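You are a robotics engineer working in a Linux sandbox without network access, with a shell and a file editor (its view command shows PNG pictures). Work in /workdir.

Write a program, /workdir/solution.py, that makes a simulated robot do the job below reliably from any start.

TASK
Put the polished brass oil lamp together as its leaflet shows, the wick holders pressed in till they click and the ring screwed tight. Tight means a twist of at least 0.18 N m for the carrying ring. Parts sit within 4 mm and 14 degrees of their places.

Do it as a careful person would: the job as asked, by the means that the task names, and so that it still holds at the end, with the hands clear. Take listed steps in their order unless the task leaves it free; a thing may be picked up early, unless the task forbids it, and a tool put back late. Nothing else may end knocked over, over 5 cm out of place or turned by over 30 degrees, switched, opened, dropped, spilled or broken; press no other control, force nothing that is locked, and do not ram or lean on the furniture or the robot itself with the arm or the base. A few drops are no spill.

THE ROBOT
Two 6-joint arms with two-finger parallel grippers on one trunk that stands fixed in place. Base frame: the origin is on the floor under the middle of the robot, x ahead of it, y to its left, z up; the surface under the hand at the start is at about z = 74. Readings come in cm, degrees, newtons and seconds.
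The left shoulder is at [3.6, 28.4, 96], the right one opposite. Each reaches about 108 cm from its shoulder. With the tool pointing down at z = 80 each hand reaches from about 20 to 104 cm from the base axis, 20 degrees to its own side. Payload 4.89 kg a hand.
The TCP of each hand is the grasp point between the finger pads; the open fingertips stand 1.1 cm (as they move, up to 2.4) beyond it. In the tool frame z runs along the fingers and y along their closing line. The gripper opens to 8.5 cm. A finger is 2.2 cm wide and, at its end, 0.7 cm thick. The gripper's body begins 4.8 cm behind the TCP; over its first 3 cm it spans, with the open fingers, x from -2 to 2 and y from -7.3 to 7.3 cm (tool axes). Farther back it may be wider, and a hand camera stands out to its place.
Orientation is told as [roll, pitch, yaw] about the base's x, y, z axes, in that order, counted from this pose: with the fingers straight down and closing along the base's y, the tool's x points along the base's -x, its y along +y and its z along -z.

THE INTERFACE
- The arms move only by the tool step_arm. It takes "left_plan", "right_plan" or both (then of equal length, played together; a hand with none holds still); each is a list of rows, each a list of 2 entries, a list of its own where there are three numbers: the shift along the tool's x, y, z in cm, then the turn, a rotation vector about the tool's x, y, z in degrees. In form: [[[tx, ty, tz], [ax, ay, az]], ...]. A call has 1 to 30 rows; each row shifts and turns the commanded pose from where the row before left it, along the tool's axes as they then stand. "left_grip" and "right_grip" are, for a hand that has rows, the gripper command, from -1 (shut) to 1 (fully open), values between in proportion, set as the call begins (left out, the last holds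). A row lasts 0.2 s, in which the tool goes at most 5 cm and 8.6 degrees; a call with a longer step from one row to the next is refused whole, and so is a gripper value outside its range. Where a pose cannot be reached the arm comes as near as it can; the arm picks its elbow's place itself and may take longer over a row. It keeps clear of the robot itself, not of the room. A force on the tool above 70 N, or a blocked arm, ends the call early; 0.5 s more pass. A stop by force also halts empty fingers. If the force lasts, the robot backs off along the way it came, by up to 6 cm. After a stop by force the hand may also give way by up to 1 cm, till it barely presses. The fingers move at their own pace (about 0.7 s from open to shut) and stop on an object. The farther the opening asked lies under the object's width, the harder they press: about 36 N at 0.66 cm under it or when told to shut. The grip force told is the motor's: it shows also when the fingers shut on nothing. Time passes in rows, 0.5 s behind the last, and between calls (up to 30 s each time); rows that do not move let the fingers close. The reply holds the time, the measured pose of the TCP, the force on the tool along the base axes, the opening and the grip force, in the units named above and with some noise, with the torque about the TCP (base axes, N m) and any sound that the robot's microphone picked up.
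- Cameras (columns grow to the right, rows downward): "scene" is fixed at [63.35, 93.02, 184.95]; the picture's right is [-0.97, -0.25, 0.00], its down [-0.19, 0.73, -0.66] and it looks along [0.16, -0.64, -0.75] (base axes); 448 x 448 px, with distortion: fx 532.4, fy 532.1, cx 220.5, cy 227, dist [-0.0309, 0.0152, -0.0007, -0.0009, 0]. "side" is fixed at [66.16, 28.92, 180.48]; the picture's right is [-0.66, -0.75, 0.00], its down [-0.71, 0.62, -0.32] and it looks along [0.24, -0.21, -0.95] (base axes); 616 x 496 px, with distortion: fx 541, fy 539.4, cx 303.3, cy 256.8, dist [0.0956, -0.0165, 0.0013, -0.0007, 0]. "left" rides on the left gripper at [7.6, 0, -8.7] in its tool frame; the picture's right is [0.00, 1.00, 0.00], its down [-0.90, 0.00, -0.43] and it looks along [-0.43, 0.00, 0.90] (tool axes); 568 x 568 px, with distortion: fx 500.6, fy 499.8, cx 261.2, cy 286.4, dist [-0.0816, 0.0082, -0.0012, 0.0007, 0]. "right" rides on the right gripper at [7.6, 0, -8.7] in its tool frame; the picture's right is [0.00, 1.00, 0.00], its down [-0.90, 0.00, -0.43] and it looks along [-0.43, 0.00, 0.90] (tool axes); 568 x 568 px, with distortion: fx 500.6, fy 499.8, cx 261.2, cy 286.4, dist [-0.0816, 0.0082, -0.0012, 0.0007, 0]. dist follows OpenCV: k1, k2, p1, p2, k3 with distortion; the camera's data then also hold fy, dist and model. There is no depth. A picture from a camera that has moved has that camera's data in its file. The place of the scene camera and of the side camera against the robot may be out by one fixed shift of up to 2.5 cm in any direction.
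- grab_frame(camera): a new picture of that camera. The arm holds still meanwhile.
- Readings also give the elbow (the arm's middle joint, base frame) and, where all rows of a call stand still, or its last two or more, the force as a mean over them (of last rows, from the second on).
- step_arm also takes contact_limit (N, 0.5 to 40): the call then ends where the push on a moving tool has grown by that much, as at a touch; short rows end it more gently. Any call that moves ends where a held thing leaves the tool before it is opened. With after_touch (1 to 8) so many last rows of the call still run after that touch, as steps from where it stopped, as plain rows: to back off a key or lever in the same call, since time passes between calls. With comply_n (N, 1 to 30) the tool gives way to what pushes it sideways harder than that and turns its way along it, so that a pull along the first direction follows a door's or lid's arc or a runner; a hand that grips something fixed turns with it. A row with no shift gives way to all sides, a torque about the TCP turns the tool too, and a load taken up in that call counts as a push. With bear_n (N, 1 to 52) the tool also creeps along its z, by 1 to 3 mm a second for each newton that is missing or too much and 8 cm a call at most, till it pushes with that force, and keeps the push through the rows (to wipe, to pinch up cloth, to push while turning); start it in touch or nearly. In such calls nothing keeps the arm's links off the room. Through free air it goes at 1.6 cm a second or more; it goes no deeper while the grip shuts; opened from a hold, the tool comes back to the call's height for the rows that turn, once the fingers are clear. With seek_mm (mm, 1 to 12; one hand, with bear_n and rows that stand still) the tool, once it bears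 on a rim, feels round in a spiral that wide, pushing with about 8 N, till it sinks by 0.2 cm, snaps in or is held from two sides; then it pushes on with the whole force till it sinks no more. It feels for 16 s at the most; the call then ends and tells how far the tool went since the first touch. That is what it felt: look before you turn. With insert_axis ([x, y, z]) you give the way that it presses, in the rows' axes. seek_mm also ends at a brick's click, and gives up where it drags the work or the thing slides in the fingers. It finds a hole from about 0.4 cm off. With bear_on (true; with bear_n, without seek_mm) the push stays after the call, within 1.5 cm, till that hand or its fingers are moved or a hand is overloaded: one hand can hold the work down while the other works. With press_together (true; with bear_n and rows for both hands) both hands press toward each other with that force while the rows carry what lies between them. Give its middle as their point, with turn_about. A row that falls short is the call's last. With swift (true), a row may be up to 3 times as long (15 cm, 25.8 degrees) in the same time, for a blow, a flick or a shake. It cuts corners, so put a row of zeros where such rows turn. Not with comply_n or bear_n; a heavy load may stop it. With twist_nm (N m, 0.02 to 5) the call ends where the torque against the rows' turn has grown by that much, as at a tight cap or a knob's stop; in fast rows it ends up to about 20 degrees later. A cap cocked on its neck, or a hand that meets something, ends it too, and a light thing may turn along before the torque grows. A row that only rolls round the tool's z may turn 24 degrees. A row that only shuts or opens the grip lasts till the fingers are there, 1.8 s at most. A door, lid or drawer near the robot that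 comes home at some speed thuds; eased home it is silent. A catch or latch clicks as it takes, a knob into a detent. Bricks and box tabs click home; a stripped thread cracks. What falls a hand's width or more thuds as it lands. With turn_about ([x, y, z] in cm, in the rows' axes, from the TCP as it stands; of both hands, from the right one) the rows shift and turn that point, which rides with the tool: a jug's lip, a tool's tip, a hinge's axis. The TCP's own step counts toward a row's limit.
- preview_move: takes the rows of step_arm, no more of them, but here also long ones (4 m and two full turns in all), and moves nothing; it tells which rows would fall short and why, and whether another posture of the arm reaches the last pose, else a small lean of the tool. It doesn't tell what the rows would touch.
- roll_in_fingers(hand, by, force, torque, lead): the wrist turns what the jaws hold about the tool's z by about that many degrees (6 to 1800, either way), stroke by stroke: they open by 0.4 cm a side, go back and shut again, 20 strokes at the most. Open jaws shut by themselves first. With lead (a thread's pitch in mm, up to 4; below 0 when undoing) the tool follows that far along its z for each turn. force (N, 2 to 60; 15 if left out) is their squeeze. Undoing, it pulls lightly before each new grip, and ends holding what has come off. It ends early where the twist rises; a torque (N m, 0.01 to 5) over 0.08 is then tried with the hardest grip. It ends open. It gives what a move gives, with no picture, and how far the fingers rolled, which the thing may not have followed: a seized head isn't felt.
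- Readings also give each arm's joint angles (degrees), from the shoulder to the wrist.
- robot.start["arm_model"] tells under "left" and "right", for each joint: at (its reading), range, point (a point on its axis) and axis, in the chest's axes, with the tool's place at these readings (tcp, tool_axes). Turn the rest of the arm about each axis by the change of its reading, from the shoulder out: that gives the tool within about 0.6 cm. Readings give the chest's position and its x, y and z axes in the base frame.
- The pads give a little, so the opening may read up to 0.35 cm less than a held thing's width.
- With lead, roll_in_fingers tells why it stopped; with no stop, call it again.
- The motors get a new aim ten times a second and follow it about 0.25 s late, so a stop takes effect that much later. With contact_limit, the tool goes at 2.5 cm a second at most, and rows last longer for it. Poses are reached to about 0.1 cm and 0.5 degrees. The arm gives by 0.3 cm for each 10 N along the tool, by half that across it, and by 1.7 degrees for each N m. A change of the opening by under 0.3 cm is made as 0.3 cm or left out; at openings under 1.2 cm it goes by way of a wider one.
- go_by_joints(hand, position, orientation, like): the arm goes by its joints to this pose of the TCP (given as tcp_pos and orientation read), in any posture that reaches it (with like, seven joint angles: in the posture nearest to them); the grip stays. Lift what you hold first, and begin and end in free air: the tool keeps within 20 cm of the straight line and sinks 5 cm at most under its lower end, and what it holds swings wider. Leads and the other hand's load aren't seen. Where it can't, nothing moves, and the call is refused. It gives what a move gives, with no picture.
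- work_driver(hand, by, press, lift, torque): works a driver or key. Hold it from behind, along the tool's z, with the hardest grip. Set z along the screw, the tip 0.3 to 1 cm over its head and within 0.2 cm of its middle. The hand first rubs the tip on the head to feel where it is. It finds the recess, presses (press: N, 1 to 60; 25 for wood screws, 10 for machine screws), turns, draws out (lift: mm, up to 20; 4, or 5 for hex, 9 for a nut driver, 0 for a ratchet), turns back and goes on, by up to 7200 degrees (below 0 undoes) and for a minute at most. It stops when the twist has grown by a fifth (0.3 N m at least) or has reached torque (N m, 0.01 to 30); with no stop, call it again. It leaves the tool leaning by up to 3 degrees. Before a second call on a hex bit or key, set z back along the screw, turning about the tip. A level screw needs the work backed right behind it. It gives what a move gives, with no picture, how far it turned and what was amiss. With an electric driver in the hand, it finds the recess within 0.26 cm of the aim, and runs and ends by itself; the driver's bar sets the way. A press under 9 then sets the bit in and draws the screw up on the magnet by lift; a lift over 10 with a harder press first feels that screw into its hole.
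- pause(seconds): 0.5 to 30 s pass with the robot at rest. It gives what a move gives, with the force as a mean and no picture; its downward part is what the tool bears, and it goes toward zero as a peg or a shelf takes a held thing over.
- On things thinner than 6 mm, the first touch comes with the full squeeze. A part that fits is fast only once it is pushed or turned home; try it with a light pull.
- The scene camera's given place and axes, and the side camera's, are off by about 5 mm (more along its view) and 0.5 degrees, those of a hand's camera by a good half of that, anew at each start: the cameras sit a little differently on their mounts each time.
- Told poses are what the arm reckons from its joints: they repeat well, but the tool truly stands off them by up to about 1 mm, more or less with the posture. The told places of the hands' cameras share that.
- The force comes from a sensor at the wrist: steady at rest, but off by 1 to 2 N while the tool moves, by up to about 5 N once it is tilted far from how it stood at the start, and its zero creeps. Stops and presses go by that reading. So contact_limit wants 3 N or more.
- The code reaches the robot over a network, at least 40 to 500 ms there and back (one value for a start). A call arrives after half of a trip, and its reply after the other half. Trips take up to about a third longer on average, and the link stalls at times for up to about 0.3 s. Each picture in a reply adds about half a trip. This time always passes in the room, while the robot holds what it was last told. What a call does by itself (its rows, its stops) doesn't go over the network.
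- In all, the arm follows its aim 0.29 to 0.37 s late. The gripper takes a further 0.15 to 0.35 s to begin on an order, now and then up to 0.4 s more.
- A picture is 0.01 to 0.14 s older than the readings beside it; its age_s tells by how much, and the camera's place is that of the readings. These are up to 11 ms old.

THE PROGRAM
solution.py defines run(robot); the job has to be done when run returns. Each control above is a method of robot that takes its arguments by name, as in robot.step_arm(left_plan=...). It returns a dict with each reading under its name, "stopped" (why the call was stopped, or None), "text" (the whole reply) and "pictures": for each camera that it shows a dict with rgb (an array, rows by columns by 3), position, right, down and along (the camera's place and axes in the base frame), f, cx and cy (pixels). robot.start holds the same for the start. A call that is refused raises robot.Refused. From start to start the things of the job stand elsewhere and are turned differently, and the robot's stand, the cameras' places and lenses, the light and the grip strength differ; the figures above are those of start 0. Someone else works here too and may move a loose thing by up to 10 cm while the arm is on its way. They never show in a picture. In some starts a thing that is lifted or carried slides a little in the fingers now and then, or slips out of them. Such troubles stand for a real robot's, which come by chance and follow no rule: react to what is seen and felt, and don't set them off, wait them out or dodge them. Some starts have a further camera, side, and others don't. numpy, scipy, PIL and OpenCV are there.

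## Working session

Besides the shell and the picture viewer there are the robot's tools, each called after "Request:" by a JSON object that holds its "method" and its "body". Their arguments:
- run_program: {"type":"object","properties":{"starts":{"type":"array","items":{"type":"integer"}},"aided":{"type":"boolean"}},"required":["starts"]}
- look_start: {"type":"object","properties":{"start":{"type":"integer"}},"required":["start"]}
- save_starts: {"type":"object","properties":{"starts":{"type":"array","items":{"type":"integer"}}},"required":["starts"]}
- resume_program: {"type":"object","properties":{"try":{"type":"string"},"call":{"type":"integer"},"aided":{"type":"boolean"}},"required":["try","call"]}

Start 0 reads:
time: 0.0
left_tcp_pos: [64.14, 17.94, 107.59]
left_orientation: [-0.1, -0.1, 0.0]
left_force: [0.0, 0.0, 0.0]
left_moment: [0.0, 0.0, 0.0]
left_opening: 8.53
left_grasp_force: 0.2
left_joint angles: [10.1, 17.1, 0.0, 80.0, 97.2, 89.9, 10.1]
left_elbow: [18.19, 39.09, 136.6]
right_tcp_pos: [66.69, -30.71, 99.1]
right_orientation: [0.0, -0.1, 0.0]
right_force: [0.0, 0.0, 0.0]
right_moment: [0.0, 0.0, 0.0]
right_opening: 8.53
right_grasp_force: 0.1
right_joint angles: [-2.0, 18.2, 0.0, 91.3, 109.6, 90.0, -2.0]
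right_elbow: [19.3, -41.81, 136.39]
chest position: [-0.01, -0.0, 96.0]
chest axes: [[1.0, -0.0004, 0.0], [0.0004, 1.0, 0.0], [0.0, 0.0, 1.0]]
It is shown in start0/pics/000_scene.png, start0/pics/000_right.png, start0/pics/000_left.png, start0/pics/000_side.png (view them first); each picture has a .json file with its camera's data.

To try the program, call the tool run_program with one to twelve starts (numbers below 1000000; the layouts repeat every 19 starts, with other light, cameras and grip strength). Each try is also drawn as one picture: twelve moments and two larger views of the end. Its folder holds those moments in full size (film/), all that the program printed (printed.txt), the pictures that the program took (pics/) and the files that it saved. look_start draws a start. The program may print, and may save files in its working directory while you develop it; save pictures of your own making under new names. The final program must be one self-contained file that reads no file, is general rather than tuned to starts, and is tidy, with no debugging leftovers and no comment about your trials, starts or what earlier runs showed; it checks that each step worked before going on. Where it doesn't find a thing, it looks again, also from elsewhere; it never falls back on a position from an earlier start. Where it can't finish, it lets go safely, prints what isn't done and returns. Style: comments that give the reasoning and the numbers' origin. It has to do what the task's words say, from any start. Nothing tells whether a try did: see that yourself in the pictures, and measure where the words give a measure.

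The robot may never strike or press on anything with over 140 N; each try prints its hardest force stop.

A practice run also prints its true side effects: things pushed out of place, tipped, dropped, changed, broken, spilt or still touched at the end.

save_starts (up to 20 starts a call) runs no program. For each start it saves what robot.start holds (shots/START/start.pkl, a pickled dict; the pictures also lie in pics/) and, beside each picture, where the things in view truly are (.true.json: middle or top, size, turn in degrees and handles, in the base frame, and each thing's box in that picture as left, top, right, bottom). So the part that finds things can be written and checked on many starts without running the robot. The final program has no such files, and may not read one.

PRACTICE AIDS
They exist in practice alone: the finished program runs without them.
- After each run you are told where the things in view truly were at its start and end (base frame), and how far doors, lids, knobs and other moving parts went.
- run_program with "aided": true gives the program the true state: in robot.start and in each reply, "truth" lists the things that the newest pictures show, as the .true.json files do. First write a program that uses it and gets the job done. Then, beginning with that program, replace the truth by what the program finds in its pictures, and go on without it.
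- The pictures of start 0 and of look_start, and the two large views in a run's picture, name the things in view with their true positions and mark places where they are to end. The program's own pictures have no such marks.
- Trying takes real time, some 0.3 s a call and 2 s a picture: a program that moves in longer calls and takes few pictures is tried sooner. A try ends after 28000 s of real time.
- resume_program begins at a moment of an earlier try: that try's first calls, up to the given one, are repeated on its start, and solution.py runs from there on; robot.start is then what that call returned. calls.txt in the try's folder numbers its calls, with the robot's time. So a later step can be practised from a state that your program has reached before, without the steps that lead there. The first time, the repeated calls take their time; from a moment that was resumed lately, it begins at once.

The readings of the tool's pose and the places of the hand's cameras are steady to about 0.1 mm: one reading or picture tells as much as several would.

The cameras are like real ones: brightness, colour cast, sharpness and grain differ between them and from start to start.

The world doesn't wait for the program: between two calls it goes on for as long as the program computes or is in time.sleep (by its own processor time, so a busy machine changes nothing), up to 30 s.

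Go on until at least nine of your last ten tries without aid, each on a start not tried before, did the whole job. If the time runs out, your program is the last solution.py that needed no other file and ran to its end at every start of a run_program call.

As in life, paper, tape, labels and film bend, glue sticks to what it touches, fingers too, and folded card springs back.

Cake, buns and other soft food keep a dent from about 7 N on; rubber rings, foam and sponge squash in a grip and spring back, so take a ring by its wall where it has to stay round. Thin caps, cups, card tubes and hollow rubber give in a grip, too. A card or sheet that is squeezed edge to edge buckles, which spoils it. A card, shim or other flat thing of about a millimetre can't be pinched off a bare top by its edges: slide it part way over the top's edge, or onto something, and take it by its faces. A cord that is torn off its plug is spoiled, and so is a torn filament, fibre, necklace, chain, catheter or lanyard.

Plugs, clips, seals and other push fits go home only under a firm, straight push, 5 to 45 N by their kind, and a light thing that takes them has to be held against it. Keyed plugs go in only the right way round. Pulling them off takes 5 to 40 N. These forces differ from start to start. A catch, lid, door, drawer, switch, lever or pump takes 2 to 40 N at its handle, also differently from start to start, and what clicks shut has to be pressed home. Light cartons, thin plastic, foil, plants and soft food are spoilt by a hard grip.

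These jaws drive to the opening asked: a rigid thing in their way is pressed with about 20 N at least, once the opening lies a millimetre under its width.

```bash
cd /workdir; ls -laR . | head -60; cat start0/pics/*.json; nproc; free -g; python3 -c "import cv2, scipy, numpy; print(cv2.__version__, scipy.__version__, numpy.__version__)"; python3 --version
```

```text
.:
total 16
drwxr-xr-x  4 agent agent 4096 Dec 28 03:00 .
drwxr-xr-x 22 root  root  4096 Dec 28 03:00 ..
drwxr-xr-x  2 agent agent 4096 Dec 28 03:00 pics
drwxr-xr-x  3 agent agent 4096 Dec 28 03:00 start0

./pics:
total 8
drwxr-xr-x 2 agent agent 4096 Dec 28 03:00 .
drwxr-xr-x 4 agent agent 4096 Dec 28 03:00 ..

./start0:
total 12
drwxr-xr-x 3 agent agent 4096 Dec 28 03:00 .
drwxr-xr-x 4 agent agent 4096 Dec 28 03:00 ..
drwxr-xr-x 2 agent agent 4096 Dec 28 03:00 pics

./start0/pics:
total 1532
drwxr-xr-x 2 agent agent   4096 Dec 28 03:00 .
drwxr-xr-x 3 agent agent   4096 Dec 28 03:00 ..
-rw-r--r-- 1 agent agent    274 Jan  1  1970 000_left.json
-rw-r--r-- 1 agent agent 371208 Jan  1  1970 000_left.png
-rw-r--r-- 1 agent agent    272 Jan  1  1970 000_right.json
-rw-r--r-- 1 agent agent 430804 Jan  1  1970 000_right.png
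-rw-r--r-- 1 agent agent    277 Jan  1  1970 000_scene.json
-rw-r--r-- 1 agent agent 286961 Jan  1  1970 000_scene.png
-rw-r--r-- 1 agent agent    274 Jan  1  1970 000_side.json
-rw-r--r-- 1 agent agent 444635 Jan  1  1970 000_side.png
{"position": [56.45, 17.91, 116.32], "right": [-0.0003, 1.0, -0.0012], "down": [0.9017, 0.0008, 0.4324], "along": [0.4324, -0.0009, -0.9017], "f": 500.6, "cx": 261.2, "cy": 286.4, "fy": 499.8, "dist": [-0.0816, 0.0082, -0.0012, 0.0007, 0], "model": "radial", "age_s": 0.023}{"position": [59.06, -30.72, 107.66], "right": [-0.0005, 1.0, 0.0008], "down": [0.9017, 0.0001, 0.4325], "along": [0.4325, 0.0009, -0.9017], "f": 500.6, "cx": 261.2, "cy": 286.4, "fy": 499.8, "dist": [-0.0816, 0.0082, -0.0012, 0.0007, 0], "model": "radial", "age_s": 0.03}{"position": [63.35, 93.02, 184.95], "right": [-0.9688, -0.2477, 0.0], "down": [-0.1868, 0.7308, -0.6565], "along": [0.1626, -0.6361, -0.7543], "f": 532.4, "cx": 220.5, "cy": 227.0, "fy": 532.1, "dist": [-0.0309, 0.0152, -0.0007, -0.0009, 0], "model": "radial", "age_s": 0.054}{"position": [66.16, 28.92, 180.48], "right": [-0.6569, -0.754, 0.0], "down": [-0.7137, 0.6218, -0.3224], "along": [0.2431, -0.2118, -0.9466], "f": 541.0, "cx": 303.3, "cy": 256.8, "fy": 539.4, "dist": [0.0956, -0.0165, 0.0013, -0.0007, 0], "model": "radial", "age_s": 0.04}2
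               total        used        free      shared  buff/cache   available
Mem:               3           0           3           0           0           3
Swap:              0           0           0
4.12.0 1.16.1 2.3.5
Python 3.13.15
```

View /workdir/start0/pics/000_scene.png

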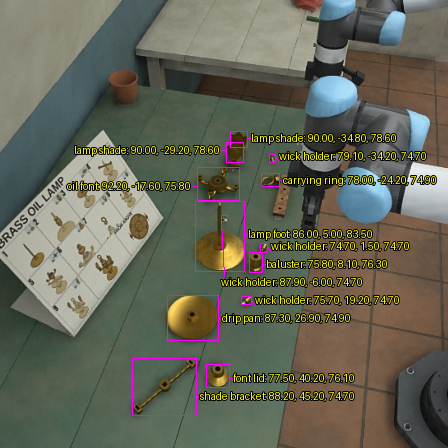

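View /workdir/start0/pics/000_right.png

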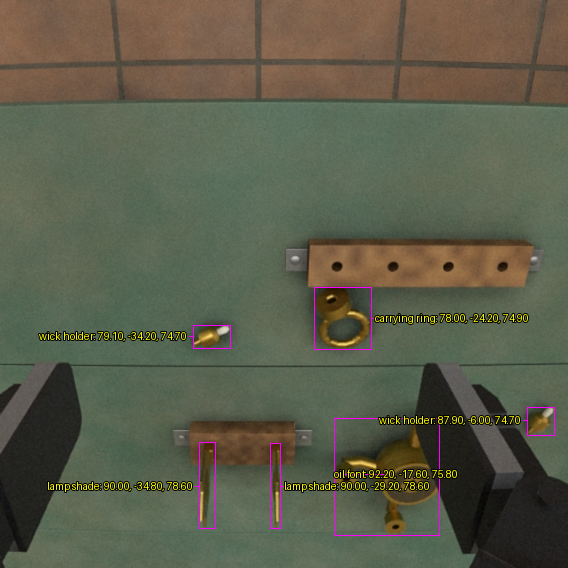

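View /workdir/start0/pics/000_left.png

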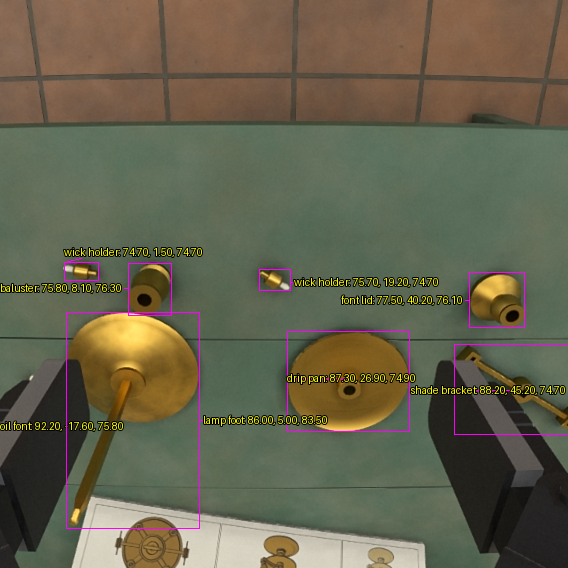

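View /workdir/start0/pics/000_side.png

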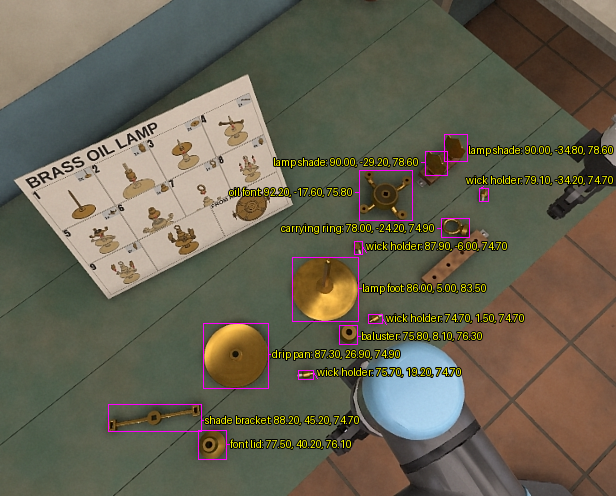

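Request:
{"method": "save_starts", "body": {"starts": [0,1,2,3,4,5,6,7,8,9,10,11,12,13,14,15,16,17,18]}}

```text
shots/0: start.pkl, pics/000_scene.true.json, pics/000_right.true.json, pics/000_left.true.json, pics/000_side.true.json
shots/1: start.pkl, pics/000_scene.true.json, pics/000_right.true.json, pics/000_left.true.json, pics/000_side.true.json
shots/2: start.pkl, pics/000_scene.true.json, pics/000_right.true.json, pics/000_left.true.json, pics/000_side.true.json
shots/3: start.pkl, pics/000_scene.true.json, pics/000_right.true.json, pics/000_left.true.json, pics/000_side.true.json
shots/4: start.pkl, pics/000_scene.true.json, pics/000_right.true.json, pics/000_left.true.json, pics/000_side.true.json
shots/5: start.pkl, pics/000_scene.true.json, pics/000_right.true.json, pics/000_left.true.json, pics/000_side.true.json
shots/6: start.pkl, pics/000_scene.true.json, pics/000_right.true.json, pics/000_left.true.json, pics/000_side.true.json
shots/7: start.pkl, pics/000_scene.true.json, pics/000_right.true.json, pics/000_left.true.json, pics/000_side.true.json
shots/8: start.pkl, pics/000_scene.true.json, pics/000_right.true.json, pics/000_left.true.json, pics/000_side.true.json
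shots/9: start.pkl, pics/000_scene.true.json, pics/000_right.true.json, pics/000_left.true.json, pics/000_side.true.json
shots/10: start.pkl, pics/000_scene.true.json, pics/000_right.true.json, pics/000_left.true.json, pics/000_side.true.json
shots/11: start.pkl, pics/000_scene.true.json, pics/000_right.true.json, pics/000_left.true.json, pics/000_side.true.json
shots/12: start.pkl, pics/000_scene.true.json, pics/000_right.true.json, pics/000_left.true.json, pics/000_side.true.json
shots/13: start.pkl, pics/000_scene.true.json, pics/000_right.true.json, pics/000_left.true.json, pics/000_side.true.json
shots/14: start.pkl, pics/000_scene.true.json, pics/000_right.true.json, pics/000_left.true.json, pics/000_side.true.json
shots/15: start.pkl, pics/000_scene.true.json, pics/000_right.true.json, pics/000_left.true.json, pics/000_side.true.json
shots/16: start.pkl, pics/000_scene.true.json, pics/000_right.true.json, pics/000_left.true.json, pics/000_side.true.json
shots/17: start.pkl, pics/000_scene.true.json, pics/000_right.true.json, pics/000_left.true.json, pics/000_side.true.json
shots/18: start.pkl, pics/000_scene.true.json, pics/000_right.true.json, pics/000_left.true.json, pics/000_side.true.json
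```

```bash
cd /workdir; ls shots/0/pics; cat shots/0/pics/000_side.true.json; echo; python3 -c "
import pickle
d=pickle.load(open('shots/0/start.pkl','rb'))
for k,v in d.items():
    if k=='pictures':
        for c,p in v.items(): print(c,{a:(b if a!='rgb' else b.shape) for a,b in p.items()})
    else: print(k,':',v)
"
```

```text
000_left.json
000_left.png
000_left.true.json
000_right.json
000_right.png
000_right.true.json
000_scene.json
000_scene.png
000_scene.true.json
000_side.json
000_side.png
000_side.true.json
{"time_s": 0.0, "things": [{"name": "baluster", "centre": [75.8, 8.1, 76.3], "size": [3.5, 3.5, 4.6], "yaw": -89.0, "tilt": 0, "foot_top_z": [74.0, 78.6], "box": [339, 325, 357, 344]}, {"name": "drip pan", "centre": [87.3, 26.9, 74.9], "size": [12.4, 12.4, 1.8], "yaw": 92.0, "tilt": 0, "foot_top_z": [74.0, 75.8], "box": [203, 323, 268, 388]}, {"name": "shade bracket", "centre": [88.2, 45.2, 74.7], "size": [16.5, 2.5, 1.4], "yaw": 58.0, "tilt": 0, "foot_top_z": [74.0, 75.4], "box": [108, 404, 201, 431]}, {"name": "oil font", "centre": [92.2, -17.6, 75.8], "size": [9.9, 9.9, 3.6], "yaw": -51.0, "tilt": 0, "foot_top_z": [74.0, 77.6], "box": [359, 170, 412, 220]}, {"name": "font lid", "centre": [77.5, 40.2, 76.1], "size": [4.9, 4.9, 4.2], "yaw": 122.0, "tilt": 0, "foot_top_z": [74.0, 78.2], "box": [198, 430, 226, 459]}, {"name": "lamp shade", "centre": [90.0, -29.2, 78.6], "size": [0.8, 5.0, 8.7], "yaw": -90.0, "tilt": 0, "foot_top_z": [74.3, 83.0], "box": [425, 151, 447, 175]}, {"name": "lamp shade", "centre": [90.0, -34.8, 78.6], "size": [0.8, 5.0, 8.7], "yaw": -90.0, "tilt": 0, "foot_top_z": [74.3, 83.0], "box": [444, 134, 467, 161]}, {"name": "wick holder", "centre": [75.7, 19.2, 74.7], "size": [1.5, 1.5, 3.1], "yaw": 57.0, "tilt": 90, "foot_top_z": [74.0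, 75.5], "box": [298, 370, 313, 379]}, {"name": "wick holder", "centre": [79.1, -34.2, 74.7], "size": [1.5, 1.5, 3.1], "yaw": 119.0, "tilt": 90, "foot_top_z": [74.0, 75.5], "box": [479, 188, 488, 201]}, {"name": "wick holder", "centre": [74.7, 1.5, 74.7], "size": [1.5, 1.5, 3.1], "yaw": -101.0, "tilt": 90, "foot_top_z": [74.0, 75.5], "box": [368, 314, 382, 323]}, {"name": "wick holder", "centre": [87.9, -6.0, 74.7], "size": [1.5, 1.5, 3.1], "yaw": 154.0, "tilt": 90, "foot_top_z": [74.0, 75.5], "box": [354, 241, 362, 254]}, {"name": "carrying ring", "centre": [78.0, -24.2, 74.9], "size": [4.2, 2.6, 5.4], "yaw": 113.0, "tilt": 103, "foot_top_z": [72.9, 76.9], "box": [441, 218, 469, 237]}, {"name": "lamp foot", "centre": [86.0, 5.0, 83.5], "size": [13.4, 13.4, 19.0], "yaw": -90.0, "tilt": 0, "foot_top_z": [74.0, 93.0], "box": [292, 257, 358, 321]}]}
stopped : None
text : time: 0.0
left_tcp_pos: [64.14, 17.94, 107.59]
left_orientation: [-0.1, -0.1, 0.0]
left_force: [0.0, 0.0, 0.0]
left_moment: [0.0, 0.0, 0.0]
left_opening: 8.53
left_grasp_force: 0.2
left_joint angles: [10.1, 17.1, 0.0, 80.0, 97.2, 89.9, 10.1]
left_elbow: [18.19, 39.09, 136.6]
right_tcp_pos: [66.69, -30.71, 99.1]
right_orientation: [0.0, -0.1, 0.0]
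right_force: [0.0, 0.0, 0.0]
right_moment: [0.0, 0.0, 0.0]
right_opening: 8.53
right_grasp_force: 0.1
right_joint angles: [-2.0, 18.2, 0.0, 91.3, 109.6, 90.0, -2.0]
right_elbow: [19.3, -41.81, 136.39]
chest position: [-0.01, -0.0, 96.0]
chest axes: [[1.0, -0.0004, 0.0], [0.0004, 1.0, 0.0], [0.0, 0.0, 1.0]]
time : 0.0
left_tcp_pos : [64.14, 17.94, 107.59]
left_orientation : [-0.1, -0.1, 0.0]
left_force : [0.0, 0.0, 0.0]
left_moment : [0.0, 0.0, 0.0]
left_opening : 8.53
left_grasp_force : 0.2
left_joint angles : [10.1, 17.1, 0.0, 80.0, 97.2, 89.9, 10.1]
left_elbow : [18.19, 39.09, 136.6]
right_tcp_pos : [66.69, -30.71, 99.1]
right_orientation : [0.0, -0.1, 0.0]
right_force : [0.0, 0.0, 0.0]
right_moment : [0.0, 0.0, 0.0]
right_opening : 8.53
right_grasp_force : 0.1
right_joint angles : [-2.0, 18.2, 0.0, 91.3, 109.6, 90.0, -2.0]
right_elbow : [19.3, -41.81, 136.39]
chest position : [-0.01, -0.0, 96.0]
chest axes : [[1.0, -0.0004, 0.0], [0.0004, 1.0, 0.0], [0.0, 0.0, 1.0]]
scene {'position': array([ 63.35,  93.02, 184.95]), 'right': array([-0.9688, -0.2477,  0.    ]), 'down': array([-0.1868,  0.7308, -0.6565]), 'along': array([ 0.1626, -0.6361, -0.7543]), 'f': 532.4, 'cx': 220.5, 'cy': 227.0, 'fy': 532.1, 'dist': array([-0.0309,  0.0152, -0.0007, -0.0009,  0.    ]), 'model': 'radial', 'age_s': 0.054, 'rgb': (448, 448, 3)}
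right {'position': array([ 59.06, -30.72, 107.66]), 'right': array([-5.e-04,  1.e+00,  8.e-04]), 'down': array([9.017e-01, 1.000e-04, 4.325e-01]), 'along': array([ 4.325e-01,  9.000e-04, -9.017e-01]), 'f': 500.6, 'cx': 261.2, 'cy': 286.4, 'fy': 499.8, 'dist': array([-0.0816,  0.0082, -0.0012,  0.0007,  0.    ]), 'model': 'radial', 'age_s': 0.03, 'rgb': (568, 568, 3)}
left {'position': array([ 56.45,  17.91, 116.32]), 'right': array([-3.0e-04,  1.0e+00, -1.2e-03]), 'down': array([9.017e-01, 8.000e-04, 4.324e-01]), 'along': array([ 4.324e-01, -9.000e-04, -9.017e-01]), 'f': 500.6, 'cx': 261.2, 'cy': 286.4, 'fy': 499.8, 'dist': array([-0.0816,  0.0082, -0.0012,  0.0007,  0.    ]), 'model': 'radial', 'age_s': 0.023, 'rgb': (568, 568, 3)}
side {'position': array([ 66.16,  28.92, 180.48]), 'right': array([-0.6569, -0.754 ,  0.    ]), 'down': array([-0.7137,  0.6218, -0.3224]), 'along': array([ 0.2431, -0.2118, -0.9466]), 'f': 541.0, 'cx': 303.3, 'cy': 256.8, 'fy': 539.4, 'dist': array([ 0.0956, -0.0165,  0.0013, -0.0007,  0.    ]), 'model': 'radial', 'age_s': 0.04, 'rgb': (496, 616, 3)}
arm_model : {'left': {'at': [10.12, 17.11, 0.0, 79.97, 97.18, 89.91, 10.11], 'range': [[-170.0, 170.0], [-95.0, 112.0], [0.0, 0.0], [2.0, 164.0], [-66.0, 273.0], [-170.0, 170.0], [-175.0, 175.0]], 'point': [[6.0, 42.0, 0.0], [3.57, 28.41, 0.0], [3.57, 28.41, 0.0], [18.19, 39.11, 40.62], [56.48, 32.27, 35.79], [54.25, 19.77, 35.79], [64.11, 18.0, 25.8]], 'axis': [[0.0, 0.0, -1.0], [0.1758, 0.9844, 0.0], [0.0, 0.0, 0.0], [0.1758, 0.9844, 0.0], [-0.1758, -0.9844, 0.0], [0.9844, -0.1758, 0.0017], [-0.0014, 0.0019, 1.0]], 'slides': [False, False, False, False, False, False, False], 'tcp': [64.13, 17.97, 11.6], 'tool_axes': [[-1.0, 0.0003, -0.0014], [0.0003, 1.0, -0.0019], [0.0014, -0.0019, -1.0]]}, 'right':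 {'at': [-1.98, 18.22, 0.0, 91.27, 109.57, 90.02, -1.97], 'range': [[-170.0, 170.0], [-95.0, 112.0], [0.0, 0.0], [2.0, 164.0], [-66.0, 273.0], [-170.0, 170.0], [-175.0, 175.0]], 'point': [[6.0, -42.0, 0.0], [6.48, -28.21, 0.0], [6.48, -28.21, 0.0], [19.3, -41.76, 40.37], [56.24, -43.04, 27.29], [56.68, -30.34, 27.29], [66.68, -30.69, 17.31]], 'axis': [[0.0, 0.0, 1.0], [0.0346, 0.9994, 0.0], [0.0, 0.0, 0.0], [0.0346, 0.9994, 0.0], [-0.0346, -0.9994, 0.0], [-0.9994, 0.0346, -0.0014], [0.0014, -0.0003, -1.0]], 'slides': [False, False, False, False, False, False, False], 'tcp': [66.7, -30.7, 3.1], 'tool_axes': [[-1.0, 0.0002, -0.0014], [0.0002, 1.0, -0.0003], [0.0014, -0.0003, -1.0]]}}
```

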